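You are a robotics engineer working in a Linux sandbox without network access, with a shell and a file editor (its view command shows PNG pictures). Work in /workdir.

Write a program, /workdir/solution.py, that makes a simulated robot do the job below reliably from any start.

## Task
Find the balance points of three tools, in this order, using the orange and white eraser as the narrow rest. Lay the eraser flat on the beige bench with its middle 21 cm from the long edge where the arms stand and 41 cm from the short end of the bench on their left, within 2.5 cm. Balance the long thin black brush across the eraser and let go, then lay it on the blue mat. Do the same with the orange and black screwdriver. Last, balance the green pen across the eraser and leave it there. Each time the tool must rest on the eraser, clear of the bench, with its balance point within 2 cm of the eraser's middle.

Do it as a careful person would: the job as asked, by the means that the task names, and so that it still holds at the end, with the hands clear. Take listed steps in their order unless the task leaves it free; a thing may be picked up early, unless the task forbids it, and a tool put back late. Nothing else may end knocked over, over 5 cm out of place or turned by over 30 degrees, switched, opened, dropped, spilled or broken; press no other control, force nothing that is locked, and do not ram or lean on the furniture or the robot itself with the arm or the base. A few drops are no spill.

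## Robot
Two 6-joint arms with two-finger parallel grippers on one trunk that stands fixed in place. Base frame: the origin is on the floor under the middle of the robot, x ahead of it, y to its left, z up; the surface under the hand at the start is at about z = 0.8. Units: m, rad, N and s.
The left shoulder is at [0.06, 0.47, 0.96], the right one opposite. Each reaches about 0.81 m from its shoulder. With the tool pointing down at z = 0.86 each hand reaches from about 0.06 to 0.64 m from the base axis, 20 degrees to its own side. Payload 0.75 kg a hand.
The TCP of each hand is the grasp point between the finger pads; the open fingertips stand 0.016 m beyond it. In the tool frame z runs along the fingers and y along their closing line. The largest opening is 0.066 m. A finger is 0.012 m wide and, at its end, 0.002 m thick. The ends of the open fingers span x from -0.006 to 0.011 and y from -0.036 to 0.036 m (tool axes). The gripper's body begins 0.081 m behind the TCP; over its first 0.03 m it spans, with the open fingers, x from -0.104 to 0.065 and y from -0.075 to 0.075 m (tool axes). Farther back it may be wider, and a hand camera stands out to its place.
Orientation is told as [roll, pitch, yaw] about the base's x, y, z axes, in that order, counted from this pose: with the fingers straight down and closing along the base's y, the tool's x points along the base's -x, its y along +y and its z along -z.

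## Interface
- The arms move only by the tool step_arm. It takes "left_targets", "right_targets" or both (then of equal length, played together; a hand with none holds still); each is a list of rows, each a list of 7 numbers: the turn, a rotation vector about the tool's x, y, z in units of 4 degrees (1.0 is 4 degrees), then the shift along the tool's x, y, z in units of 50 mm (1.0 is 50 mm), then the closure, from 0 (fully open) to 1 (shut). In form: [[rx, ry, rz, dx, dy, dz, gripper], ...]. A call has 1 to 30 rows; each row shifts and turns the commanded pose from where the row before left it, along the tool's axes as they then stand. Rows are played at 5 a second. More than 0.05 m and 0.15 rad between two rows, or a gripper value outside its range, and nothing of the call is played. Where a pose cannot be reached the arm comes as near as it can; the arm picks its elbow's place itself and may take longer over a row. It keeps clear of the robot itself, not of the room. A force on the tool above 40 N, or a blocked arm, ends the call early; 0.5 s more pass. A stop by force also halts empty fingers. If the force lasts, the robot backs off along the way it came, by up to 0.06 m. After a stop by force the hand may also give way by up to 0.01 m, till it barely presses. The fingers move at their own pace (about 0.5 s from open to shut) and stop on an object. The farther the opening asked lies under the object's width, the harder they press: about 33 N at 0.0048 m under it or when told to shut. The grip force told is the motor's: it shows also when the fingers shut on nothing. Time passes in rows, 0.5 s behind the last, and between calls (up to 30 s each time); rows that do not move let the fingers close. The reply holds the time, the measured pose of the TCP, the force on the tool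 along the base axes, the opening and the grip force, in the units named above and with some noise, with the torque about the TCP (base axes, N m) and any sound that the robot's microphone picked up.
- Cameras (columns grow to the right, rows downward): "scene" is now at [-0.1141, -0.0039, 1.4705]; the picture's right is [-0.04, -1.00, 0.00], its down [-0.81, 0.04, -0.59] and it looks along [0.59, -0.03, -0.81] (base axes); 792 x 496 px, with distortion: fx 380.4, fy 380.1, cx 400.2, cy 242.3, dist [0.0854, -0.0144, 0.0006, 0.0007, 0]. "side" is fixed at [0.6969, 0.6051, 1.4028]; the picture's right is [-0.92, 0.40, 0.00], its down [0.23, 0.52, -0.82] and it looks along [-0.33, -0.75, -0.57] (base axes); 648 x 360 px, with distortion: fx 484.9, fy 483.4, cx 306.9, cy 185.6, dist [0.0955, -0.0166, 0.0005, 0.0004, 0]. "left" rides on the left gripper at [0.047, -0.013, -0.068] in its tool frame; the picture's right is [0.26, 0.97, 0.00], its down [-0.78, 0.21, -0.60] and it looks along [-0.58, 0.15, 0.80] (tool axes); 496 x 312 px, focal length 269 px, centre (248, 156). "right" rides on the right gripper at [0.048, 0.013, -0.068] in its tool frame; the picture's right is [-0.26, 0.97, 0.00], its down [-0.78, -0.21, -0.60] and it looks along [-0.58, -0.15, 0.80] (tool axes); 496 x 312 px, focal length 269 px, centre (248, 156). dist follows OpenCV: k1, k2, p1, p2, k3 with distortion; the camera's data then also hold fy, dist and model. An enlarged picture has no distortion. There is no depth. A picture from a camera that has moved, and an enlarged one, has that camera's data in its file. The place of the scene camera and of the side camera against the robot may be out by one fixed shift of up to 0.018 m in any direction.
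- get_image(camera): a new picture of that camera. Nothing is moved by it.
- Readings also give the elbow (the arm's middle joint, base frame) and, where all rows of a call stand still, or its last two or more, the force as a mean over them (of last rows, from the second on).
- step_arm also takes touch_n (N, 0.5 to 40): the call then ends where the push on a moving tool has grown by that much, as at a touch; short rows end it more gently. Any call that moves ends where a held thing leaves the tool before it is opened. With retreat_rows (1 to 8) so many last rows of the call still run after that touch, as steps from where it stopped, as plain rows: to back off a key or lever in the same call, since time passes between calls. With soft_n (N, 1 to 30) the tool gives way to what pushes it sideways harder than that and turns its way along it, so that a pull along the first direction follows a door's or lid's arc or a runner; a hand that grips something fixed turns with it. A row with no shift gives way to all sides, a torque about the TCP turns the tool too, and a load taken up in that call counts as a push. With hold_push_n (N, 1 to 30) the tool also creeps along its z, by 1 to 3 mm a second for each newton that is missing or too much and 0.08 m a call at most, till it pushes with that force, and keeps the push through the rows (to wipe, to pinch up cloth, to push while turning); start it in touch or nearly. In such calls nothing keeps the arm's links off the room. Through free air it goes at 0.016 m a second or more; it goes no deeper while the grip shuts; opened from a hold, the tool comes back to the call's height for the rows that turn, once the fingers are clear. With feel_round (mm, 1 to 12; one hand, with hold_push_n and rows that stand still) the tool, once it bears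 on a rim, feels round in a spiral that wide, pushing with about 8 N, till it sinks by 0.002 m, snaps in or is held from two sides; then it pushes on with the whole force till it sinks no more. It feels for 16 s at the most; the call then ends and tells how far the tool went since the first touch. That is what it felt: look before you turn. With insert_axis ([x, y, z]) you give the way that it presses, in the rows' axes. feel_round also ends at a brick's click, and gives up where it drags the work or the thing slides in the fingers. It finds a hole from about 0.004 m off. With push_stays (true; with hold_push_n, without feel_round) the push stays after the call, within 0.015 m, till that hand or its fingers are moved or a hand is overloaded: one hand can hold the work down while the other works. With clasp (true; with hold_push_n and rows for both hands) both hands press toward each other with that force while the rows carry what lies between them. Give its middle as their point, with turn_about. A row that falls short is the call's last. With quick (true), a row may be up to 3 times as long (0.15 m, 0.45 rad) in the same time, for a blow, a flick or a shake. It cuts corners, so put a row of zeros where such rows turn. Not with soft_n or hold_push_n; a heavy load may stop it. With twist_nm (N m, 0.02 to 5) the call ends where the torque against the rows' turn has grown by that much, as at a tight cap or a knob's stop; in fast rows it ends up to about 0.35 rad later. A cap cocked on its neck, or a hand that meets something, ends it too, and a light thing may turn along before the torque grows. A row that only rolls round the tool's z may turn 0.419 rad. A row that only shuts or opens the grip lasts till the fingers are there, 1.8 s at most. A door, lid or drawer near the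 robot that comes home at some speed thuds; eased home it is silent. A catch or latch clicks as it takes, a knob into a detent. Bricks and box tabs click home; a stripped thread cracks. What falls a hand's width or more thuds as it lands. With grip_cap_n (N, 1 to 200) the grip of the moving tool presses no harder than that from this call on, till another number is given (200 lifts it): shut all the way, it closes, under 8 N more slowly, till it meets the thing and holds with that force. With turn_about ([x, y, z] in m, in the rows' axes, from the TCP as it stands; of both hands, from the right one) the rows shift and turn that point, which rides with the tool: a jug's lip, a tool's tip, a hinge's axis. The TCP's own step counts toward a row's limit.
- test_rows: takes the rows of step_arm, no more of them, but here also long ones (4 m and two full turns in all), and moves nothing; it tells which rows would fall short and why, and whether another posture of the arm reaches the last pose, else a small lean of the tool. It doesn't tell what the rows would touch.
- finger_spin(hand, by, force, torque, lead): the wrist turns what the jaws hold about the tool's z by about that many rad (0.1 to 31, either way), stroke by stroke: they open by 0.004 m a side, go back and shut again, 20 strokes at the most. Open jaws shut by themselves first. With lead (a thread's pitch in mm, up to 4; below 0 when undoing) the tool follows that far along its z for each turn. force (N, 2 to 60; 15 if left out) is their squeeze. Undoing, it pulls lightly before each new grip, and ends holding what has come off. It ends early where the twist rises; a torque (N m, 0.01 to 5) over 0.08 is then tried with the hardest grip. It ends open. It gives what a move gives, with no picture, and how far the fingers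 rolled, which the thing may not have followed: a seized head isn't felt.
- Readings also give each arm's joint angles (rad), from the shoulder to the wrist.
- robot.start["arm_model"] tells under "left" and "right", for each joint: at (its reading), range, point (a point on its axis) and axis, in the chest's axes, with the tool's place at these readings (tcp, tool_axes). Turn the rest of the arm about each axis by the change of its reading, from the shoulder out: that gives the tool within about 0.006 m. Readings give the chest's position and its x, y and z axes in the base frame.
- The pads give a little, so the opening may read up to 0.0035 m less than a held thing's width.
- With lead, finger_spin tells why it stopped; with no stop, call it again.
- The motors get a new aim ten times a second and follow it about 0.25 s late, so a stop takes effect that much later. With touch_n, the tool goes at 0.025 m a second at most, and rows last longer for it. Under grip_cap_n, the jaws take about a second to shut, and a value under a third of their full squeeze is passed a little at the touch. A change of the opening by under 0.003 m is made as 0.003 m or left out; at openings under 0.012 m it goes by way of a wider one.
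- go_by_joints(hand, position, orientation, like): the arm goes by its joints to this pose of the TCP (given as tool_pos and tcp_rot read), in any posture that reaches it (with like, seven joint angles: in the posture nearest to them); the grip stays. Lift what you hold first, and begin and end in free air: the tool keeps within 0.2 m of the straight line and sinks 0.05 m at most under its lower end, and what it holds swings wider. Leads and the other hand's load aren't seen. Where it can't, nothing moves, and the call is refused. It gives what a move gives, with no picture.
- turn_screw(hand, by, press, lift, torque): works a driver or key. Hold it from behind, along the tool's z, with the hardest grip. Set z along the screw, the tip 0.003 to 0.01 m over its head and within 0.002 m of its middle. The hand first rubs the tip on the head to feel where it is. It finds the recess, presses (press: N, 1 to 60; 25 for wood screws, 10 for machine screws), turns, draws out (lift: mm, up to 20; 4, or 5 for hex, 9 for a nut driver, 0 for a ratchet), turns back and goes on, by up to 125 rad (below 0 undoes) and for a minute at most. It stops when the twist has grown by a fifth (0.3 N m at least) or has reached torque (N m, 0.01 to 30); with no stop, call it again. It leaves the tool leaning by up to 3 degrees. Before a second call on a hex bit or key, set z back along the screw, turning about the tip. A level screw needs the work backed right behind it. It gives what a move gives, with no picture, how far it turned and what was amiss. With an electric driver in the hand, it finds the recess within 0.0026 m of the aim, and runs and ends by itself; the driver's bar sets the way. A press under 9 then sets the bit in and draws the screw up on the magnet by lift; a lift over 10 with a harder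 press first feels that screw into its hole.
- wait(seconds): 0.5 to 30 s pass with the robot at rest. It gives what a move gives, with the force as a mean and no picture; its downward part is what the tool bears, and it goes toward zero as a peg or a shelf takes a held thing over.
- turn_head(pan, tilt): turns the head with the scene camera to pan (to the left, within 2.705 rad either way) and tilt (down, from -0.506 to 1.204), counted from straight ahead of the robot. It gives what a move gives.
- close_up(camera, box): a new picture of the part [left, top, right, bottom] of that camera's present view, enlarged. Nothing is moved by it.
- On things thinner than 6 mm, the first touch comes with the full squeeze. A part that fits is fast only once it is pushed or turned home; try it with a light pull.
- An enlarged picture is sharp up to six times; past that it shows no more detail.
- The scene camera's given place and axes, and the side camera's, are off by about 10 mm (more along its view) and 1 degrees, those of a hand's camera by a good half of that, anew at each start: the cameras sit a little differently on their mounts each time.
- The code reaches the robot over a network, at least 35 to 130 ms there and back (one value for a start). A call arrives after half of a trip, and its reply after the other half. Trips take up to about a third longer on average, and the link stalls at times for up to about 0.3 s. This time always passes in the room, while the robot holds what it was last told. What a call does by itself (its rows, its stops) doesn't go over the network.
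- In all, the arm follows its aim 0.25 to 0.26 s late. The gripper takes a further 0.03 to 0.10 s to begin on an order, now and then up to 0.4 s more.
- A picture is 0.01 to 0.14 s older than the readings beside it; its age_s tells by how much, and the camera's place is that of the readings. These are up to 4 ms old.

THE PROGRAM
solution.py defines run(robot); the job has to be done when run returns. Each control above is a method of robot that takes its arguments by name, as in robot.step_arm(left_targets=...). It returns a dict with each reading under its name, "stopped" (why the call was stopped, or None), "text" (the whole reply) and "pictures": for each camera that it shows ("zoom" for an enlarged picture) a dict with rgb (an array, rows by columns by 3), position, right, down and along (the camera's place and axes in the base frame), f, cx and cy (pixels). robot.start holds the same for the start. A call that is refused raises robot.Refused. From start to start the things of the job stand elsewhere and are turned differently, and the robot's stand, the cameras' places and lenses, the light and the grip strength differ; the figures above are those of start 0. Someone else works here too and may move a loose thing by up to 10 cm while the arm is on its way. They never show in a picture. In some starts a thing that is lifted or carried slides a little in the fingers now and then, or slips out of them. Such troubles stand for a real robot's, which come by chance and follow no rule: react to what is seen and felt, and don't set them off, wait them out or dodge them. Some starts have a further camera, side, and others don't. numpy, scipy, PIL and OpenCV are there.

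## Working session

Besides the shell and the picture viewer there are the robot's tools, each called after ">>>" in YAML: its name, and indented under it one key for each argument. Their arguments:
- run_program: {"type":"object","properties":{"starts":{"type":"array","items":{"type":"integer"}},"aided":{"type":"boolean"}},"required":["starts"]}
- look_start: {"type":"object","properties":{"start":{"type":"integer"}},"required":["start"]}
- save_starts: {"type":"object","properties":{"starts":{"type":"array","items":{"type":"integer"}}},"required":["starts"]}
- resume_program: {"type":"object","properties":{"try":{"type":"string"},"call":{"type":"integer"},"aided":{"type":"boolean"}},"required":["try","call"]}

Start 0 reads:
time: 0.0
left_tool_pos: [0.3481, 0.0681, 1.031]
left_tcp_rot: [0.012, 0.009, -0.002]
left_force: [1.1, -0.2, 1.1]
left_torque: [0.06, -0.03, -0.02]
left_grip_width: 0.0659
left_grip_force: 0.1
left_joint angles: [0.949, 0.518, 0.0, 0.922, 0.0, 1.717, 0.948]
left_elbow: [0.177, 0.3071, 1.1909]
right_tool_pos: [0.3142, -0.1647, 1.0807]
right_tcp_rot: [-0.007, 0.009, 0.0]
right_force: [-0.9, 0.8, -1.2]
right_torque: [0.02, 0.08, 0.01]
right_grip_width: 0.0659
right_grip_force: 0.0
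right_joint angles: [0.876, 0.141, 0.0, 1.323, 0.002, 1.689, 0.876]
right_elbow: [0.1249, -0.3919, 1.2489]
chest position: [-0.0, -0.0, 0.9599]
chest axes: [[1.0, -0.0004, 0.0], [0.0004, 1.0, 0.0], [0.0, 0.0, 1.0]]
head pan, tilt: [-0.044, 0.939]
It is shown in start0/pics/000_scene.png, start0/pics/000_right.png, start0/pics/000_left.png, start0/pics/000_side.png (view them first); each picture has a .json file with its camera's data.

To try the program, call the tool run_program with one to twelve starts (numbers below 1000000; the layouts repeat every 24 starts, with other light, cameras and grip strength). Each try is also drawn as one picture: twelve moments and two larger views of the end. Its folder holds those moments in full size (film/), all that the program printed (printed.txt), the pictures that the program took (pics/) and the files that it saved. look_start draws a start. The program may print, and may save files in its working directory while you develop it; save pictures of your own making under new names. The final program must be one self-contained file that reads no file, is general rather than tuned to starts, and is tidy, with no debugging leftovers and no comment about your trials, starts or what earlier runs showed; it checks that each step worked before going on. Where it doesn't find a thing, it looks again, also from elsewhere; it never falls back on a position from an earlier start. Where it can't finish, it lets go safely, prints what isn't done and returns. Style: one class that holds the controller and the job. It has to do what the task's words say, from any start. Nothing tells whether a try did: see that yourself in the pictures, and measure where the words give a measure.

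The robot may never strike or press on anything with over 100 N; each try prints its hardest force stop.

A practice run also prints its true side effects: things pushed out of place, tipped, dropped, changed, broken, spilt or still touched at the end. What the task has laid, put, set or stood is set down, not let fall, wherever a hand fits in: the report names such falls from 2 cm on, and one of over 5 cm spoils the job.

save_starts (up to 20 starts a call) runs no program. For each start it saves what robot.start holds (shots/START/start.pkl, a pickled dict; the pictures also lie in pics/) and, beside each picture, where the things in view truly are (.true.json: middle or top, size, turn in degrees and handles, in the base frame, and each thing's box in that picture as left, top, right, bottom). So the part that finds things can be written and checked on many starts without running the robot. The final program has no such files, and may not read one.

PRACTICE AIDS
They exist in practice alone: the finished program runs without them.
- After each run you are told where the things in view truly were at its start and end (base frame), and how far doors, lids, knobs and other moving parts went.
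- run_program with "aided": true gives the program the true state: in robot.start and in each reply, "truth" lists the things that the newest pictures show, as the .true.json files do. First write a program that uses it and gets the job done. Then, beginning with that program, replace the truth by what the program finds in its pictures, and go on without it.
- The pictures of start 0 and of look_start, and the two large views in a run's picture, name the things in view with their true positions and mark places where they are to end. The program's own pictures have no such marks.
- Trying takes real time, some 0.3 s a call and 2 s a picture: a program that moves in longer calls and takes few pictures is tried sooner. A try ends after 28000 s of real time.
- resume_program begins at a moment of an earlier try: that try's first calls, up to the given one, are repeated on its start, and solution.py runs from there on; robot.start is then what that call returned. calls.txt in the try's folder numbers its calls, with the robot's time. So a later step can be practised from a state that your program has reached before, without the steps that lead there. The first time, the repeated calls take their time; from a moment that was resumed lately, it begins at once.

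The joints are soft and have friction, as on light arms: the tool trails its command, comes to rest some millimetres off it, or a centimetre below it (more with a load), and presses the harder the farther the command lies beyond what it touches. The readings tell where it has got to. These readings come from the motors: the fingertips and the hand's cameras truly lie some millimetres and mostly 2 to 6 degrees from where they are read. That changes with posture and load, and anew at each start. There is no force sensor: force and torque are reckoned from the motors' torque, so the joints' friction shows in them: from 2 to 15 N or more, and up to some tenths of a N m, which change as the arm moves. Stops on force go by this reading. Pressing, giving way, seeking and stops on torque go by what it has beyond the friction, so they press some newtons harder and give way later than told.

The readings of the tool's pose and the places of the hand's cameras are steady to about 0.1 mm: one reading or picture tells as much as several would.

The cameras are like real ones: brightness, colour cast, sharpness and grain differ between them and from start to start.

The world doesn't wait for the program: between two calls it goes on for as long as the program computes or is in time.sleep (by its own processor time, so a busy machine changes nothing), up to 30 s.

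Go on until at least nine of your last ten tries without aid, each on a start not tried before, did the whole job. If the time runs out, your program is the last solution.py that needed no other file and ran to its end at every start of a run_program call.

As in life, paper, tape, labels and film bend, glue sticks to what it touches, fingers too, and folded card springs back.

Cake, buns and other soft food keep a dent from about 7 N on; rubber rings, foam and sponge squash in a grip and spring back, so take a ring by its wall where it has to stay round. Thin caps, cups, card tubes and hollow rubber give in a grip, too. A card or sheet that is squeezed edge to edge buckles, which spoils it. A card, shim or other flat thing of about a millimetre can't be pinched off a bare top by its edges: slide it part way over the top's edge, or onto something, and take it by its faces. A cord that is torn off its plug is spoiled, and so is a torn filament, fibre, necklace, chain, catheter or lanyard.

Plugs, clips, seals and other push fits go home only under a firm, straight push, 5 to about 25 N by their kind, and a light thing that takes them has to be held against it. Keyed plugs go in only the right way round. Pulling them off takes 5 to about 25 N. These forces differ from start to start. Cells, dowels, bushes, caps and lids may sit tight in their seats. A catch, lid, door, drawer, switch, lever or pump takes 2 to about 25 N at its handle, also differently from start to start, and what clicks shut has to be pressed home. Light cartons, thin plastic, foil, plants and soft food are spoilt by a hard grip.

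```bash
cd /workdir && ls -laR . | head -50 && cat start0/pics/*.json; nproc; free -g; python3 -c "import cv2, scipy, numpy; print(cv2.__version__, scipy.__version__, numpy.__version__)"; pip list 2>/dev/null
```

```text
.:
total 16
drwxr-xr-x  4 agent agent 4096 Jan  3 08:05 .
drwxr-xr-x 22 root  root  4096 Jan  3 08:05 ..
drwxr-xr-x  2 agent agent 4096 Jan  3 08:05 pics
drwxr-xr-x  3 agent agent 4096 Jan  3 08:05 start0

./pics:
total 8
drwxr-xr-x 2 agent agent 4096 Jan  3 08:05 .
drwxr-xr-x 4 agent agent 4096 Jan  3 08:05 ..

./start0:
total 12
drwxr-xr-x 3 agent agent 4096 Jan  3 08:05 .
drwxr-xr-x 4 agent agent 4096 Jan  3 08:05 ..
drwxr-xr-x 2 agent agent 4096 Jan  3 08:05 pics

./start0/pics:
total 1232
drwxr-xr-x 2 agent agent   4096 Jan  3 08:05 .
drwxr-xr-x 3 agent agent   4096 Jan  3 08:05 ..
-rw-r--r-- 1 agent agent    196 Jan  1  1970 000_left.json
-rw-r--r-- 1 agent agent 164989 Jan  1  1970 000_left.png
-rw-r--r-- 1 agent agent    200 Jan  1  1970 000_right.json
-rw-r--r-- 1 agent agent 201608 Jan  1  1970 000_right.png
-rw-r--r-- 1 agent agent    278 Jan  1  1970 000_scene.json
-rw-r--r-- 1 agent agent 498623 Jan  1  1970 000_scene.png
-rw-r--r-- 1 agent agent    275 Jan  1  1970 000_side.json
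-rw-r--r-- 1 agent agent 362442 Jan  1  1970 000_side.png
{"position": [0.3021, 0.0538, 1.098], "right": [-0.2548, 0.9669, 0.0146], "down": [0.7813, 0.197, 0.5923], "along": [0.5698, 0.1623, -0.8056], "f": 269.1, "cx": 248.0, "cy": 156.0, "age_s": 0.117}{"position": [0.2677, -0.1515, 1.1492], "right": [0.2555, 0.9667, -0.0091], "down": [0.781, -0.2008, 0.5914], "along": [0.5699, -0.1582, -0.8063], "f": 269.1, "cx": 248.0, "cy": 156.0, "age_s": 0.118}{"position": [-0.1141, -0.0039, 1.4705], "right": [-0.0434, -0.9991, 0.0], "down": [-0.8057, 0.035, -0.5912], "along": [0.5907, -0.0257, -0.8065], "f": 380.4, "cx": 400.2, "cy": 242.3, "fy": 380.1, "dist": [0.0854, -0.0144, 0.0006, 0.0007, 0], "model": "radial", "age_s": 0.115}{"position": [0.6969, 0.6051, 1.4028], "right": [-0.9163, 0.4005, 0.0], "down": [0.2283, 0.5224, -0.8216], "along": [-0.329, -0.7528, -0.5701], "f": 484.9, "cx": 306.9, "cy": 185.6, "fy": 483.4, "dist": [0.0955, -0.0166, 0.0005, 0.0004, 0], "model": "radial", "age_s": 0.121}2
               total        used        free      shared  buff/cache   available
Mem:               3           0           3           0           0           3
Swap:              0           0           0
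4.12.0 1.16.1 2.3.5
```

View /workdir/start0/pics/000_scene.png

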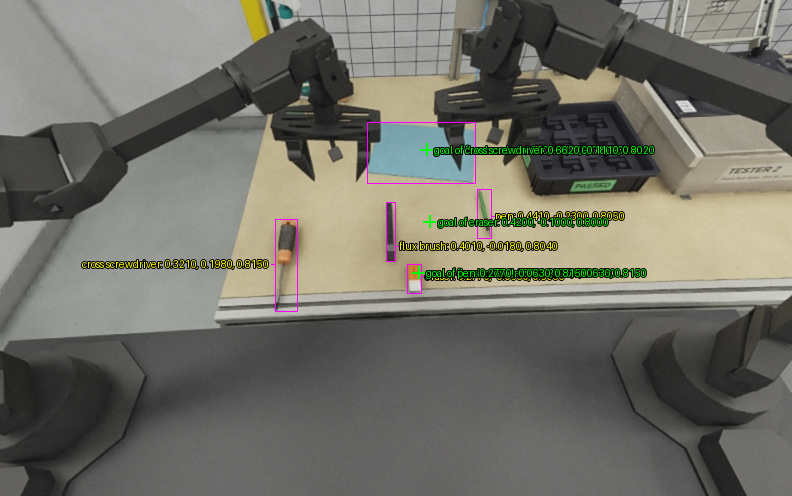

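View /workdir/start0/pics/000_right.png

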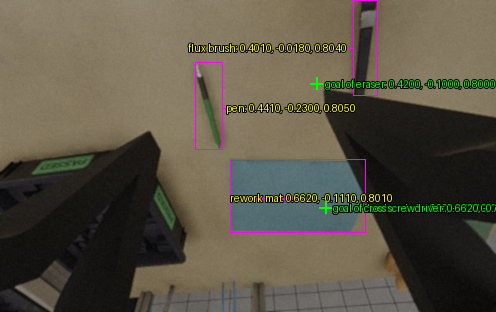

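View /workdir/start0/pics/000_left.png

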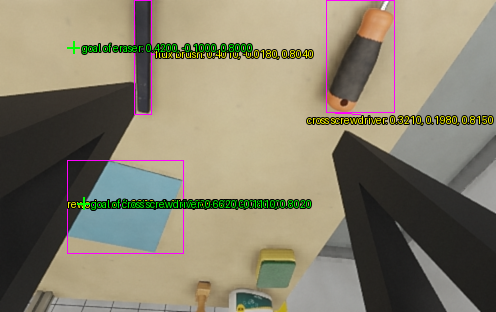

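View /workdir/start0/pics/000_side.png

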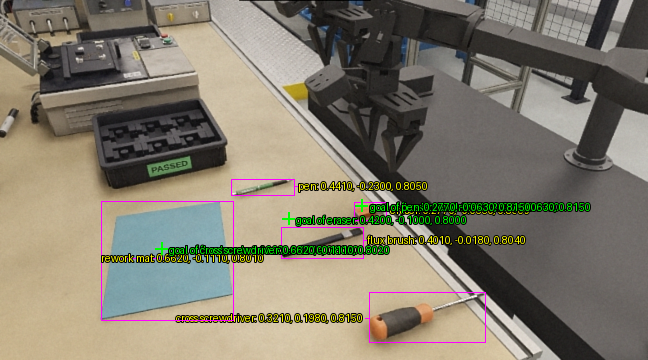

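>>> save_starts:
  starts: [0,1,2,3,4,5,6,7,8,9,10,11]

```text
shots/0: start.pkl, pics/000_scene.true.json, pics/000_right.true.json, pics/000_left.true.json, pics/000_side.true.json
shots/1: start.pkl, pics/000_scene.true.json, pics/000_right.true.json, pics/000_left.true.json, pics/000_side.true.json
shots/2: start.pkl, pics/000_scene.true.json, pics/000_right.true.json, pics/000_left.true.json, pics/000_side.true.json
shots/3: start.pkl, pics/000_scene.true.json, pics/000_right.true.json, pics/000_left.true.json, pics/000_side.true.json
shots/4: start.pkl, pics/000_scene.true.json, pics/000_right.true.json, pics/000_left.true.json, pics/000_side.true.json
shots/5: start.pkl, pics/000_scene.true.json, pics/000_right.true.json, pics/000_left.true.json, pics/000_side.true.json
shots/6: start.pkl, pics/000_scene.true.json, pics/000_right.true.json, pics/000_left.true.json, pics/000_side.true.json
shots/7: start.pkl, pics/000_scene.true.json, pics/000_right.true.json, pics/000_left.true.json, pics/000_side.true.json
shots/8: start.pkl, pics/000_scene.true.json, pics/000_right.true.json, pics/000_left.true.json, pics/000_side.true.json
shots/9: start.pkl, pics/000_scene.true.json, pics/000_right.true.json, pics/000_left.true.json, pics/000_side.true.json
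shots/10: start.pkl, pics/000_scene.true.json, pics/000_right.true.json, pics/000_left.true.json, pics/000_side.true.json
shots/11: start.pkl, pics/000_scene.true.json, pics/000_right.true.json, pics/000_left.true.json, pics/000_side.true.json
```

```bash
cd /workdir && ls -R shots | head -40; cat shots/0/pics/*scene*.true.json
```

```text
shots:
0
1
10
11
2
3
4
5
6
7
8
9

shots/0:
pics
start.pkl

shots/0/pics:
000_left.json
000_left.png
000_left.true.json
000_right.json
000_right.png
000_right.true.json
000_scene.json
000_scene.png
000_scene.true.json
000_side.json
000_side.png
000_side.true.json

shots/1:
pics
start.pkl

shots/1/pics:
000_left.json
000_left.png
000_left.true.json
{"time_s": 0.0, "things": [{"name": "eraser", "centre": [0.277, -0.063, 0.806], "size": [0.062, 0.022, 0.012], "yaw": 180.0, "tilt": 0, "foot_top_z": [0.8, 0.812], "box": [407, 264, 421, 293]}, {"name": "test bench", "top": [0.61, -0.55, 0.8], "size": [0.78, 1.7], "yaw": 180.0}, {"name": "flux brush", "centre": [0.401, -0.018, 0.804], "size": [0.16, 0.017, 0.009], "yaw": 180.0, "tilt": 0, "foot_top_z": [0.8, 0.809], "box": [386, 202, 395, 261]}, {"name": "rework mat", "top": [0.662, -0.111, 0.802], "size": [0.24, 0.18], "yaw": 80.0}, {"name": "cross screwdriver", "centre": [0.321, 0.198, 0.815], "size": [0.204, 0.034, 0.031], "yaw": 180.0, "tilt": 0, "foot_top_z": [0.8, 0.831], "handles": [[0.378, 0.198, 0.815]], "box": [275, 219, 297, 311]}, {"name": "pen", "centre": [0.441, -0.23, 0.805], "size": [0.142, 0.012, 0.01], "yaw": 180.0, "tilt": 0, "foot_top_z": [0.8, 0.81], "box": [477, 189, 491, 238]}, {"name": "rework mat", "centre": [0.662, -0.111, 0.801], "size": [0.26, 0.2, 0.003], "yaw": 80.0, "tilt": 0, "foot_top_z": [0.8, 0.803], "box": [367, 122, 475, 183]}]}
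```

```bash
cd /workdir && python3 -c "
import pickle, json, numpy as np
s=pickle.load(open('shots/0/start.pkl','rb'))
for k,v in s.items():
    if k=='pictures':
        for c,p in v.items():
            print(c,{a:(b.shape if hasattr(b,'shape') else b) for a,b in p.items()})
    else: print(k, repr(v))
for i in range(12):
    print('---',i)
    seen={}
    import glob
    for f in glob.glob(f'shots/{i}/pics/*.true.json'):
        for t in json.load(open(f))['things']:
            t.pop('box',None)
            seen[(t['name'],'top' in t)]=t
    for k in sorted(seen): print(seen[k])
"
python3 -c "
import cv2, numpy as np
ims=[cv2.imread(f'/workdir/shots/{i}/pics/000_scene.png') for i in range(12)]
for k in range(2):
    a=ims[k*6:k*6+6]
    cv2.imwrite(f'/workdir/pics/scene{k}.png',np.vstack([np.hstack(a[j*2:j*2+2]) for j in range(3)]))
"
```

```text
stopped None
text 'time: 0.0\nleft_tool_pos: [0.3481, 0.0681, 1.031]\nleft_tcp_rot: [0.012, 0.009, -0.002]\nleft_force: [1.1, -0.2, 1.1]\nleft_torque: [0.06, -0.03, -0.02]\nleft_grip_width: 0.0659\nleft_grip_force: 0.1\nleft_joint angles: [0.949, 0.518, 0.0, 0.922, 0.0, 1.717, 0.948]\nleft_elbow: [0.177, 0.3071, 1.1909]\nright_tool_pos: [0.3142, -0.1647, 1.0807]\nright_tcp_rot: [-0.007, 0.009, 0.0]\nright_force: [-0.9, 0.8, -1.2]\nright_torque: [0.02, 0.08, 0.01]\nright_grip_width: 0.0659\nright_grip_force: 0.0\nright_joint angles: [0.876, 0.141, 0.0, 1.323, 0.002, 1.689, 0.876]\nright_elbow: [0.1249, -0.3919, 1.2489]\nchest position: [-0.0, -0.0, 0.9599]\nchest axes: [[1.0, -0.0004, 0.0], [0.0004, 1.0, 0.0], [0.0, 0.0, 1.0]]\nhead pan, tilt: [-0.044, 0.939]'
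time 0.0
left_tool_pos [0.3481, 0.0681, 1.031]
left_tcp_rot [0.012, 0.009, -0.002]
left_force [1.1, -0.2, 1.1]
left_torque [0.06, -0.03, -0.02]
left_grip_width 0.0659
left_grip_force 0.1
left_joint angles [0.949, 0.518, 0.0, 0.922, 0.0, 1.717, 0.948]
left_elbow [0.177, 0.3071, 1.1909]
right_tool_pos [0.3142, -0.1647, 1.0807]
right_tcp_rot [-0.007, 0.009, 0.0]
right_force [-0.9, 0.8, -1.2]
right_torque [0.02, 0.08, 0.01]
right_grip_width 0.0659
right_grip_force 0.0
right_joint angles [0.876, 0.141, 0.0, 1.323, 0.002, 1.689, 0.876]
right_elbow [0.1249, -0.3919, 1.2489]
chest position [-0.0, -0.0, 0.9599]
chest axes [[1.0, -0.0004, 0.0], [0.0004, 1.0, 0.0], [0.0, 0.0, 1.0]]
head pan, tilt [-0.044, 0.939]
scene {'position': (3,), 'right': (3,), 'down': (3,), 'along': (3,), 'f': 380.4, 'cx': 400.2, 'cy': 242.3, 'fy': 380.1, 'dist': (5,), 'model': 'radial', 'age_s': 0.115, 'rgb': (496, 792, 3)}
right {'position': (3,), 'right': (3,), 'down': (3,), 'along': (3,), 'f': 269.1, 'cx': 248.0, 'cy': 156.0, 'age_s': 0.118, 'rgb': (312, 496, 3)}
left {'position': (3,), 'right': (3,), 'down': (3,), 'along': (3,), 'f': 269.1, 'cx': 248.0, 'cy': 156.0, 'age_s': 0.117, 'rgb': (312, 496, 3)}
side {'position': (3,), 'right': (3,), 'down': (3,), 'along': (3,), 'f': 484.9, 'cx': 306.9, 'cy': 185.6, 'fy': 483.4, 'dist': (5,), 'model': 'radial', 'age_s': 0.121, 'rgb': (360, 648, 3)}
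arm_model {'left': {'at': [0.94911, 0.51749, 0.0, 0.92206, 0.00052, 1.71758, 0.94719], 'range': [[-3.05433, 3.05433], [-1.81514, 1.22173], [0.0, 0.0], [0.03491, 3.10669], [-3.05433, 3.05433], [-1.8326, 2.19911], [-3.05433, 3.05433]], 'point': [[0.06, 0.47, -0.0481], [0.06, 0.47, 0.0], [0.06, 0.47, 0.0], [0.1766, 0.3073, 0.2313], [0.2921, 0.1461, 0.2574], [0.3498, 0.0655, 0.2705], [0.3488, 0.0668, 0.1658]], 'axis': [[0.0, 0.0, -1.0], [0.8129, 0.5825, 0.0], [0.0, 0.0, 0.0], [0.8129, 0.5825, 0.0], [-0.5774, 0.8059, -0.1309], [0.8129, 0.5824, -0.0005], [0.0095, -0.0123, 0.9999]], 'slides': [False, False, False, False, False, False, False], 'tcp': [0.348, 0.068, 0.0708], 'tool_axes': [[-1.0, 0.0011, 0.0087], [0.0012, 0.9999, 0.0123], [-0.0087, 0.0123, -0.9999]]}, 'right': {'at': [0.87633, 0.1419, 0.0, 1.32244, 0.00192, 1.68878, 0.87528], 'range': [[-3.05433, 3.05433], [-1.81514, 1.22173], [0.0, 0.0], [0.03491, 3.10669], [-3.05433, 3.05433], [-1.8326, 2.19911], [-3.05433, 3.05433]], 'point': [[0.06, -0.47, -0.048], [0.06, -0.47, 0.0], [0.06, -0.47, 0.0], [0.1249, -0.3921, 0.2886], [0.2522, -0.2393, 0.3098], [0.3158, -0.1629, 0.3204], [0.3149, -0.1637, 0.2157]], 'axis': [[0.0, 0.0, 1.0], [-0.7684, 0.64, 0.0], [0.0, 0.0, 0.0], [-0.7684, 0.64, 0.0], [0.6364, 0.764, 0.1062], [-0.7685, 0.6399, 0.0019], [-0.0089, -0.0076, -0.9999]], 'slides': [False, False, False, False, False, False, False], 'tcp': [0.3141, -0.1644, 0.1207], 'tool_axes': [[-1.0, -0.0003, 0.0081], [-0.0004, 1.0, -0.0076], [-0.0081, -0.0076, -0.9999]]}}
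--- 0
{'name': 'cross screwdriver', 'centre': [0.321, 0.198, 0.815], 'size': [0.204, 0.034, 0.031], 'yaw': 180.0, 'tilt': 0, 'foot_top_z': [0.8, 0.831], 'handles': [[0.378, 0.198, 0.815]]}
{'name': 'eraser', 'centre': [0.277, -0.063, 0.806], 'size': [0.062, 0.022, 0.012], 'yaw': 180.0, 'tilt': 0, 'foot_top_z': [0.8, 0.812]}
{'name': 'flux brush', 'centre': [0.401, -0.018, 0.804], 'size': [0.16, 0.017, 0.009], 'yaw': 180.0, 'tilt': 0, 'foot_top_z': [0.8, 0.809]}
{'name': 'pen', 'centre': [0.441, -0.23, 0.805], 'size': [0.142, 0.012, 0.01], 'yaw': 180.0, 'tilt': 0, 'foot_top_z': [0.8, 0.81]}
{'name': 'rework mat', 'centre': [0.662, -0.111, 0.801], 'size': [0.26, 0.2, 0.003], 'yaw': 80.0, 'tilt': 0, 'foot_top_z': [0.8, 0.803]}
{'name': 'rework mat', 'top': [0.662, -0.111, 0.802], 'size': [0.24, 0.18], 'yaw': 80.0}
{'name': 'test bench', 'top': [0.61, -0.55, 0.8], 'size': [0.78, 1.7], 'yaw': 180.0}
--- 1
{'name': 'cross screwdriver', 'centre': [0.4, 0.247, 0.815], 'size': [0.204, 0.034, 0.031], 'yaw': 180.0, 'tilt': 0, 'foot_top_z': [0.8, 0.831], 'handles': [[0.457, 0.247, 0.815]]}
{'name': 'eraser', 'centre': [0.348, -0.079, 0.806], 'size': [0.062, 0.022, 0.012], 'yaw': 180.0, 'tilt': 0, 'foot_top_z': [0.8, 0.812]}
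{'name': 'flux brush', 'centre': [0.36, 0.01, 0.804], 'size': [0.16, 0.017, 0.009], 'yaw': 180.0, 'tilt': 0, 'foot_top_z': [0.8, 0.809]}
{'name': 'pen', 'centre': [0.277, -0.381, 0.805], 'size': [0.142, 0.012, 0.01], 'yaw': 180.0, 'tilt': 0, 'foot_top_z': [0.8, 0.81]}
{'name': 'rework mat', 'centre': [0.624, -0.1, 0.801], 'size': [0.26, 0.2, 0.003], 'yaw': 153.0, 'tilt': 0, 'foot_top_z': [0.8, 0.803]}
{'name': 'rework mat', 'top': [0.624, -0.1, 0.802], 'size': [0.24, 0.18], 'yaw': 153.0}
{'name': 'test bench', 'top': [0.61, -0.6, 0.8], 'size': [0.78, 1.7], 'yaw': 180.0}
--- 2
{'name': 'cross screwdriver', 'centre': [0.325, 0.13, 0.815], 'size': [0.204, 0.034, 0.031], 'yaw': 180.0, 'tilt': 0, 'foot_top_z': [0.8, 0.831], 'handles': [[0.382, 0.13, 0.815]]}
{'name': 'eraser', 'centre': [0.393, 0.002, 0.806], 'size': [0.062, 0.022, 0.012], 'yaw': 180.0, 'tilt': 0, 'foot_top_z': [0.8, 0.812]}
{'name': 'flux brush', 'centre': [0.445, 0.04, 0.804], 'size': [0.16, 0.017, 0.009], 'yaw': 180.0, 'tilt': 0, 'foot_top_z': [0.8, 0.809]}
{'name': 'pen', 'centre': [0.432, -0.216, 0.805], 'size': [0.142, 0.012, 0.01], 'yaw': 180.0, 'tilt': 0, 'foot_top_z': [0.8, 0.81]}
{'name': 'rework mat', 'centre': [0.673, -0.186, 0.801], 'size': [0.26, 0.2, 0.003], 'yaw': 8.0, 'tilt': 0, 'foot_top_z': [0.8, 0.803]}
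{'name': 'rework mat', 'top': [0.673, -0.186, 0.802], 'size': [0.24, 0.18], 'yaw': 8.0}
{'name': 'small board tray', 'centre': [0.612, -0.475, 0.832], 'size': [0.267, 0.258, 0.065], 'yaw': 180.0, 'tilt': 0, 'foot_top_z': [0.8, 0.865]}
{'name': 'test bench', 'top': [0.61, -0.55, 0.8], 'size': [0.78, 1.7], 'yaw': 180.0}
--- 3
{'name': 'cross screwdriver', 'centre': [0.442, 0.086, 0.815], 'size': [0.204, 0.034, 0.031], 'yaw': 180.0, 'tilt': 0, 'foot_top_z': [0.8, 0.831], 'handles': [[0.499, 0.086, 0.815]]}
{'name': 'eraser', 'centre': [0.368, -0.057, 0.806], 'size': [0.062, 0.022, 0.012], 'yaw': 180.0, 'tilt': 0, 'foot_top_z': [0.8, 0.812]}
{'name': 'flux brush', 'centre': [0.306, 0.007, 0.804], 'size': [0.16, 0.017, 0.009], 'yaw': 180.0, 'tilt': 0, 'foot_top_z': [0.8, 0.809]}
{'name': 'pen', 'centre': [0.396, -0.323, 0.805], 'size': [0.142, 0.012, 0.01], 'yaw': 180.0, 'tilt': 0, 'foot_top_z': [0.8, 0.81]}
{'name': 'rework mat', 'centre': [0.584, -0.167, 0.801], 'size': [0.26, 0.2, 0.003], 'yaw': -87.0, 'tilt': 0, 'foot_top_z': [0.8, 0.803]}
{'name': 'rework mat', 'top': [0.584, -0.167, 0.802], 'size': [0.24, 0.18], 'yaw': -87.0}
{'name': 'test bench', 'top': [0.61, -0.55, 0.8], 'size': [0.78, 1.7], 'yaw': 180.0}
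--- 4
{'name': 'cross screwdriver', 'centre': [0.443, 0.141, 0.815], 'size': [0.204, 0.034, 0.031], 'yaw': 180.0, 'tilt': 0, 'foot_top_z': [0.8, 0.831], 'handles': [[0.5, 0.141, 0.815]]}
{'name': 'eraser', 'centre': [0.395, -0.038, 0.806], 'size': [0.062, 0.022, 0.012], 'yaw': 180.0, 'tilt': 0, 'foot_top_z': [0.8, 0.812]}
{'name': 'flux brush', 'centre': [0.458, 0.064, 0.804], 'size': [0.16, 0.017, 0.009], 'yaw': 180.0, 'tilt': 0, 'foot_top_z': [0.8, 0.809]}
{'name': 'pen', 'centre': [0.302, -0.307, 0.805], 'size': [0.142, 0.012, 0.01], 'yaw': 180.0, 'tilt': 0, 'foot_top_z': [0.8, 0.81]}
{'name': 'rework mat', 'top': [0.699, -0.13, 0.802], 'size': [0.24, 0.18], 'yaw': -169.0}
{'name': 'test bench', 'top': [0.61, -0.65, 0.8], 'size': [0.78, 1.7], 'yaw': 180.0}
--- 5
{'name': 'cross screwdriver', 'centre': [0.407, 0.259, 0.815], 'size': [0.204, 0.034, 0.031], 'yaw': 180.0, 'tilt': 0, 'foot_top_z': [0.8, 0.831], 'handles': [[0.464, 0.259, 0.815]]}
{'name': 'eraser', 'centre': [0.278, -0.068, 0.806], 'size': [0.062, 0.022, 0.012], 'yaw': 180.0, 'tilt': 0, 'foot_top_z': [0.8, 0.812]}
{'name': 'flux brush', 'centre': [0.302, 0.03, 0.804], 'size': [0.16, 0.017, 0.009], 'yaw': 180.0, 'tilt': 0, 'foot_top_z': [0.8, 0.809]}
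{'name': 'pen', 'centre': [0.365, -0.187, 0.805], 'size': [0.142, 0.012, 0.01], 'yaw': 180.0, 'tilt': 0, 'foot_top_z': [0.8, 0.81]}
{'name': 'rework mat', 'centre': [0.611, -0.197, 0.801], 'size': [0.26, 0.2, 0.003], 'yaw': -1.0, 'tilt': 0, 'foot_top_z': [0.8, 0.803]}
{'name': 'rework mat', 'top': [0.611, -0.197, 0.802], 'size': [0.24, 0.18], 'yaw': -1.0}
{'name': 'small board tray', 'centre': [0.612, -0.475, 0.832], 'size': [0.267, 0.258, 0.065], 'yaw': 180.0, 'tilt': 0, 'foot_top_z': [0.8, 0.865]}
{'name': 'test bench', 'top': [0.61, -0.55, 0.8], 'size': [0.78, 1.7], 'yaw': 180.0}
--- 6
{'name': 'cross screwdriver', 'centre': [0.333, 0.199, 0.815], 'size': [0.204, 0.034, 0.031], 'yaw': 180.0, 'tilt': 0, 'foot_top_z': [0.8, 0.831], 'handles': [[0.39, 0.199, 0.815]]}
{'name': 'eraser', 'centre': [0.258, -0.031, 0.806], 'size': [0.062, 0.022, 0.012], 'yaw': 180.0, 'tilt': 0, 'foot_top_z': [0.8, 0.812]}
{'name': 'flux brush', 'centre': [0.368, 0.053, 0.804], 'size': [0.16, 0.017, 0.009], 'yaw': 180.0, 'tilt': 0, 'foot_top_z': [0.8, 0.809]}
{'name': 'pen', 'centre': [0.432, -0.35, 0.805], 'size': [0.142, 0.012, 0.01], 'yaw': 180.0, 'tilt': 0, 'foot_top_z': [0.8, 0.81]}
{'name': 'rework mat', 'centre': [0.624, -0.147, 0.801], 'size': [0.26, 0.2, 0.003], 'yaw': 3.0, 'tilt': 0, 'foot_top_z': [0.8, 0.803]}
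{'name': 'rework mat', 'top': [0.624, -0.147, 0.802], 'size': [0.24, 0.18], 'yaw': 3.0}
{'name': 'small board tray', 'centre': [0.612, -0.525, 0.832], 'size': [0.267, 0.258, 0.065], 'yaw': 180.0, 'tilt': 0, 'foot_top_z': [0.8, 0.865]}
{'name': 'test bench', 'top': [0.61, -0.6, 0.8], 'size': [0.78, 1.7], 'yaw': 180.0}
--- 7
{'name': 'cross screwdriver', 'centre': [0.523, 0.19, 0.815], 'size': [0.204, 0.034, 0.031], 'yaw': 180.0, 'tilt': 0, 'foot_top_z': [0.8, 0.831], 'handles': [[0.58, 0.19, 0.815]]}
{'name': 'eraser', 'centre': [0.251, 0.009, 0.806], 'size': [0.062, 0.022, 0.012], 'yaw': 180.0, 'tilt': 0, 'foot_top_z': [0.8, 0.812]}
{'name': 'flux brush', 'centre': [0.279, -0.043, 0.804], 'size': [0.16, 0.017, 0.009], 'yaw': 180.0, 'tilt': 0, 'foot_top_z': [0.8, 0.809]}
{'name': 'pen', 'centre': [0.299, -0.336, 0.805], 'size': [0.142, 0.012, 0.01], 'yaw': 180.0, 'tilt': 0, 'foot_top_z': [0.8, 0.81]}
{'name': 'rework mat', 'centre': [0.624, -0.127, 0.801], 'size': [0.26, 0.2, 0.003], 'yaw': 113.0, 'tilt': 0, 'foot_top_z': [0.8, 0.803]}
{'name': 'rework mat', 'top': [0.624, -0.127, 0.802], 'size': [0.24, 0.18], 'yaw': 113.0}
{'name': 'small board tray', 'centre': [0.612, -0.475, 0.832], 'size': [0.267, 0.258, 0.065], 'yaw': 180.0, 'tilt': 0, 'foot_top_z': [0.8, 0.865]}
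{'name': 'test bench', 'top': [0.61, -0.55, 0.8], 'size': [0.78, 1.7], 'yaw': 180.0}
--- 8
{'name': 'cross screwdriver', 'centre': [0.375, 0.134, 0.815], 'size': [0.204, 0.034, 0.031], 'yaw': 180.0, 'tilt': 0, 'foot_top_z': [0.8, 0.831], 'handles': [[0.432, 0.134, 0.815]]}
{'name': 'eraser', 'centre': [0.235, -0.065, 0.806], 'size': [0.062, 0.022, 0.012], 'yaw': 180.0, 'tilt': 0, 'foot_top_z': [0.8, 0.812]}
{'name': 'flux brush', 'centre': [0.523, 0.048, 0.804], 'size': [0.16, 0.017, 0.009], 'yaw': 180.0, 'tilt': 0, 'foot_top_z': [0.8, 0.809]}
{'name': 'pen', 'centre': [0.289, -0.286, 0.805], 'size': [0.142, 0.012, 0.01], 'yaw': 180.0, 'tilt': 0, 'foot_top_z': [0.8, 0.81]}
{'name': 'rework mat', 'centre': [0.747, -0.129, 0.801], 'size': [0.26, 0.2, 0.003], 'yaw': 84.0, 'tilt': 0, 'foot_top_z': [0.8, 0.803]}
{'name': 'rework mat', 'top': [0.747, -0.129, 0.802], 'size': [0.24, 0.18], 'yaw': 84.0}
{'name': 'small board tray', 'centre': [0.612, -0.475, 0.832], 'size': [0.267, 0.258, 0.065], 'yaw': 180.0, 'tilt': 0, 'foot_top_z': [0.8, 0.865]}
{'name': 'test bench', 'top': [0.61, -0.55, 0.8], 'size': [0.78, 1.7], 'yaw': 180.0}
--- 9
{'name': 'cross screwdriver', 'centre': [0.376, 0.115, 0.815], 'size': [0.204, 0.034, 0.031], 'yaw': 180.0, 'tilt': 0, 'foot_top_z': [0.8, 0.831], 'handles': [[0.433, 0.115, 0.815]]}
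{'name': 'eraser', 'centre': [0.265, -0.104, 0.806], 'size': [0.062, 0.022, 0.012], 'yaw': 180.0, 'tilt': 0, 'foot_top_z': [0.8, 0.812]}
{'name': 'flux brush', 'centre': [0.451, -0.008, 0.804], 'size': [0.16, 0.017, 0.009], 'yaw': 180.0, 'tilt': 0, 'foot_top_z': [0.8, 0.809]}
{'name': 'pen', 'centre': [0.464, -0.422, 0.805], 'size': [0.142, 0.012, 0.01], 'yaw': 180.0, 'tilt': 0, 'foot_top_z': [0.8, 0.81]}
{'name': 'rework mat', 'centre': [0.661, -0.164, 0.801], 'size': [0.26, 0.2, 0.003], 'yaw': 89.0, 'tilt': 0, 'foot_top_z': [0.8, 0.803]}
{'name': 'rework mat', 'top': [0.661, -0.164, 0.802], 'size': [0.24, 0.18], 'yaw': 89.0}
{'name': 'small board tray', 'centre': [0.612, -0.575, 0.832], 'size': [0.267, 0.258, 0.065], 'yaw': 180.0, 'tilt': 0, 'foot_top_z': [0.8, 0.865]}
{'name': 'test bench', 'top': [0.61, -0.65, 0.8], 'size': [0.78, 1.7], 'yaw': 180.0}
--- 10
{'name': 'cross screwdriver', 'centre': [0.458, 0.351, 0.815], 'size': [0.204, 0.034, 0.031], 'yaw': -180.0, 'tilt': 0, 'foot_top_z': [0.8, 0.831], 'handles': [[0.514, 0.351, 0.815]]}
{'name': 'eraser', 'centre': [0.37, 0.101, 0.806], 'size': [0.062, 0.022, 0.012], 'yaw': -180.0, 'tilt': 0, 'foot_top_z': [0.8, 0.812]}
{'name': 'flux brush', 'centre': [0.333, 0.266, 0.804], 'size': [0.16, 0.017, 0.009], 'yaw': -180.0, 'tilt': 0, 'foot_top_z': [0.8, 0.809]}
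{'name': 'pen', 'centre': [0.304, -0.222, 0.805], 'size': [0.142, 0.012, 0.01], 'yaw': -180.0, 'tilt': 0, 'foot_top_z': [0.8, 0.81]}
{'name': 'rework mat', 'centre': [0.614, 0.103, 0.801], 'size': [0.26, 0.2, 0.003], 'yaw': -89.0, 'tilt': 0, 'foot_top_z': [0.8, 0.803]}
{'name': 'rework mat', 'top': [0.614, 0.103, 0.802], 'size': [0.24, 0.18], 'yaw': -89.0}
{'name': 'small board tray', 'centre': [0.612, -0.375, 0.832], 'size': [0.267, 0.258, 0.065], 'yaw': 180.0, 'tilt': 0, 'foot_top_z': [0.8, 0.865]}
{'name': 'test bench', 'top': [0.61, -0.45, 0.8], 'size': [0.78, 1.7], 'yaw': -180.0}
--- 11
{'name': 'cross screwdriver', 'centre': [0.378, 0.09, 0.815], 'size': [0.204, 0.034, 0.031], 'yaw': 180.0, 'tilt': 0, 'foot_top_z': [0.8, 0.831], 'handles': [[0.435, 0.09, 0.815]]}
{'name': 'eraser', 'centre': [0.315, -0.142, 0.806], 'size': [0.062, 0.022, 0.012], 'yaw': 180.0, 'tilt': 0, 'foot_top_z': [0.8, 0.812]}
{'name': 'flux brush', 'centre': [0.281, 0.16, 0.804], 'size': [0.16, 0.017, 0.009], 'yaw': 180.0, 'tilt': 0, 'foot_top_z': [0.8, 0.809]}
{'name': 'pen', 'centre': [0.394, -0.181, 0.805], 'size': [0.142, 0.012, 0.01], 'yaw': 180.0, 'tilt': 0, 'foot_top_z': [0.8, 0.81]}
{'name': 'rework mat', 'centre': [0.621, -0.099, 0.801], 'size': [0.26, 0.2, 0.003], 'yaw': 1.0, 'tilt': 0, 'foot_top_z': [0.8, 0.803]}
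{'name': 'rework mat', 'top': [0.621, -0.099, 0.802], 'size': [0.24, 0.18], 'yaw': 1.0}
{'name': 'test bench', 'top': [0.61, -0.55, 0.8], 'size': [0.78, 1.7], 'yaw': 180.0}
```

View /workdir/pics/scene0.png

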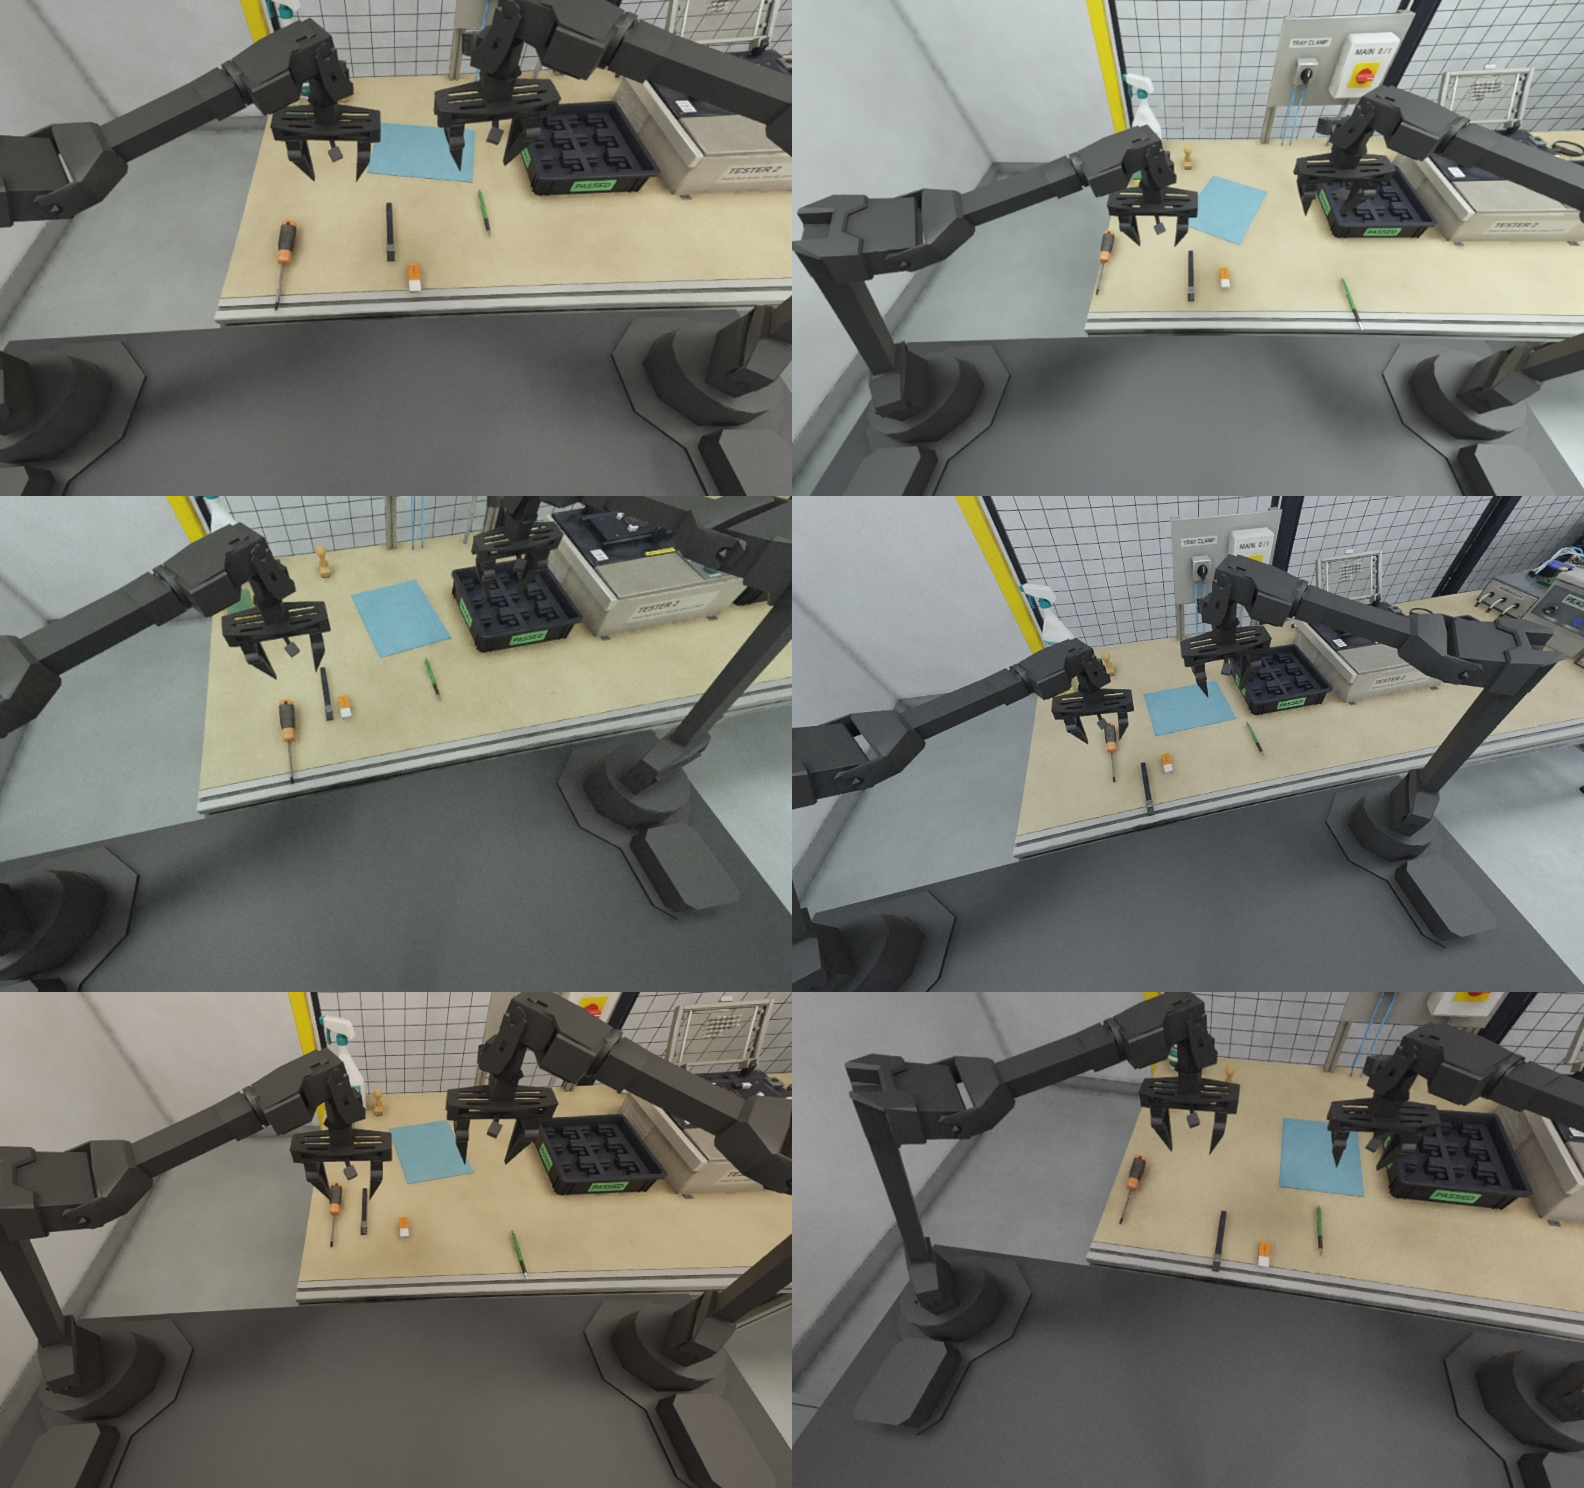

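View /workdir/pics/scene1.png

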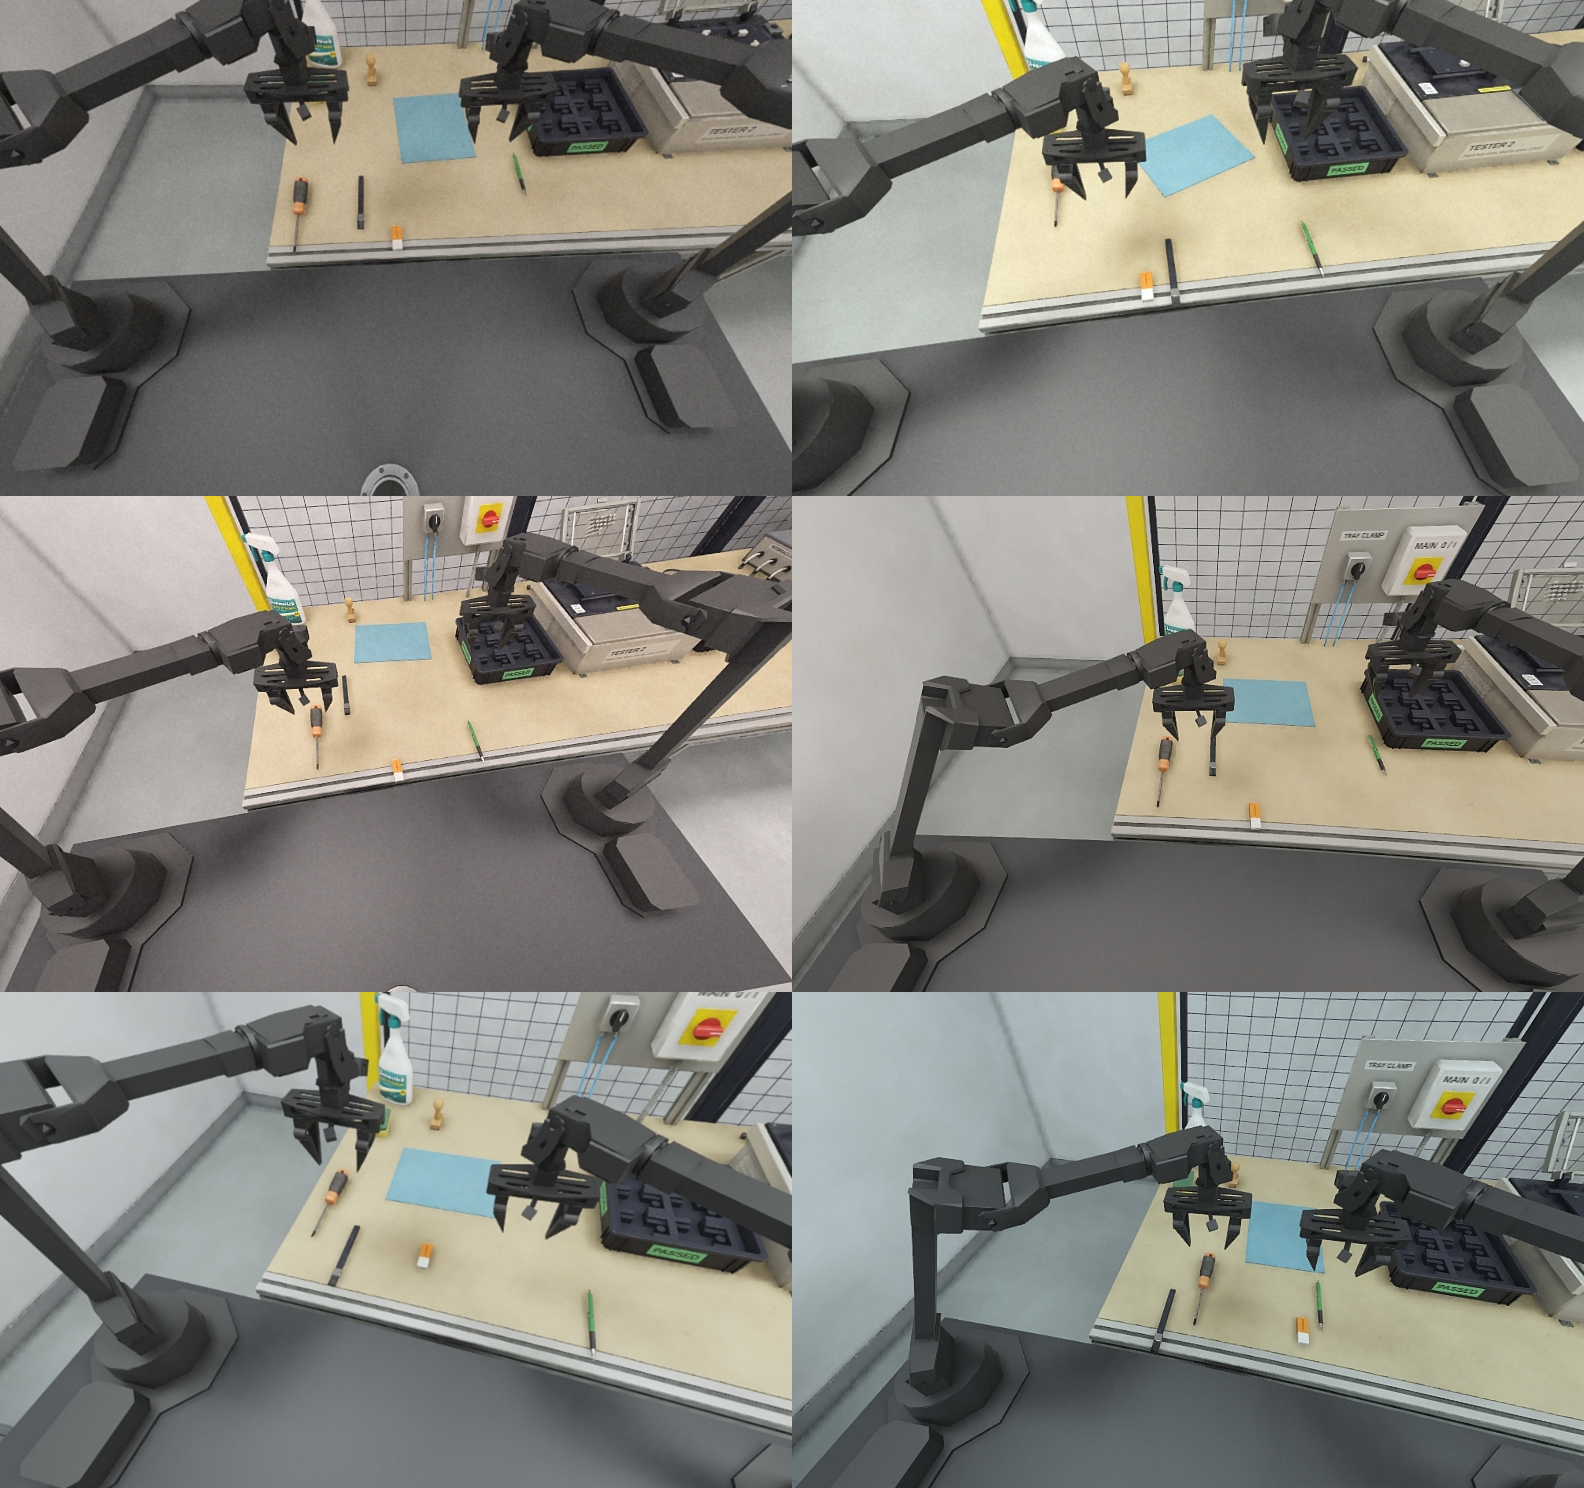

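```bash
cd /workdir && cat > solution.py <<'EOF'
import numpy as np, pickle, time
from scipy.spatial.transform import Rotation as Rot
R0=np.diag([-1.,1.,-1.])
def run(robot):
    log=[]
    def rec(tag,r):
        log.append((tag,r))
        print(tag, r.get('time'), list(r.get('pictures',{}).keys()), r.get('stopped'))
        return r
    s=robot.start
    print(s.keys())
    print(s['truth'])
    r=rec('zero',robot.step_arm(right_targets=[[0,0,0,0,0,0,0]]))
    print(r['text']); print(r.keys())
    for i in range(3):
        r=rec('zero',robot.step_arm(right_targets=[[0,0,0,0,0,0,0]]))
        print(r['right_tool_pos'],r['right_tcp_rot'],r['right_force'])
    r=rec('away',robot.step_arm(right_targets=[[0,0,0,0,-0.6,0,0]]*8,left_targets=[[0,0,0,0,0.8,0,0]]*8))
    print(r['text'])
    for i in range(3):
        r=rec('zero',robot.step_arm(right_targets=[[0,0,0,0,0,0,0]]))
        print(r['right_tool_pos'],r['right_tcp_rot'],r['right_force'])
    r=rec('img',robot.get_image(camera='scene'))
    print(r['text']); print(r.keys()); print(r.get('truth'))
    for b in ([230,215,350,315],[340,195,470,300],[430,175,540,250],[180,270,310,350]):
        r=rec('zoom',robot.close_up(camera='scene',box=b))
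        print(r['text']); print({k:(v if k!='rgb' else v.shape) for k,v in r['pictures']['zoom'].items()})
    r=rec('test',robot.test_rows(right_targets=[[0,0,0,-8,8,4,0]]))
    print(r)
    r=rec('wait',robot.wait(seconds=0.5))
    print(r['text'])
    r=rec('head',robot.turn_head(pan=0.0,tilt=0.9))
    print(r['text'])
    r=rec('gbj',robot.go_by_joints(hand='left',position=[0.28,0.198,0.92],orientation=[0,0,0]))
    print(r['text'])
    r=rec('img',robot.get_image(camera='left'))
    r=rec('zoom',robot.close_up(camera='left',box=[0,0,496,312]))
    print(r['text']); print({k:(v if k!='rgb' else v.shape) for k,v in r['pictures']['zoom'].items()})
    r=rec('gbj',robot.go_by_joints(hand='left',position=[0.33,0.27,0.86],orientation=[0,0,-1.57]))
    print(r['text'])
    r=rec('img',robot.get_image(camera='left'))
    r=rec('gbj',robot.go_by_joints(hand='left',position=[0.33,0.27,0.92],orientation=[0,0,-1.57]))
    r=rec('gbj',robot.go_by_joints(hand='left',position=[0.40,0.02,0.87],orientation=[0,0,-1.57]))
    print(r['text'])
    r=rec('img',robot.get_image(camera='left'))
    r=rec('gbj',robot.go_by_joints(hand='right',position=[0.44,-0.27,0.87],orientation=[0,0,1.57]))
    print(r['text'])
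    r=rec('img',robot.get_image(camera='right'))
    pickle.dump(log,open('log.pkl','wb'))
EOF
```

```text
(no output)
```

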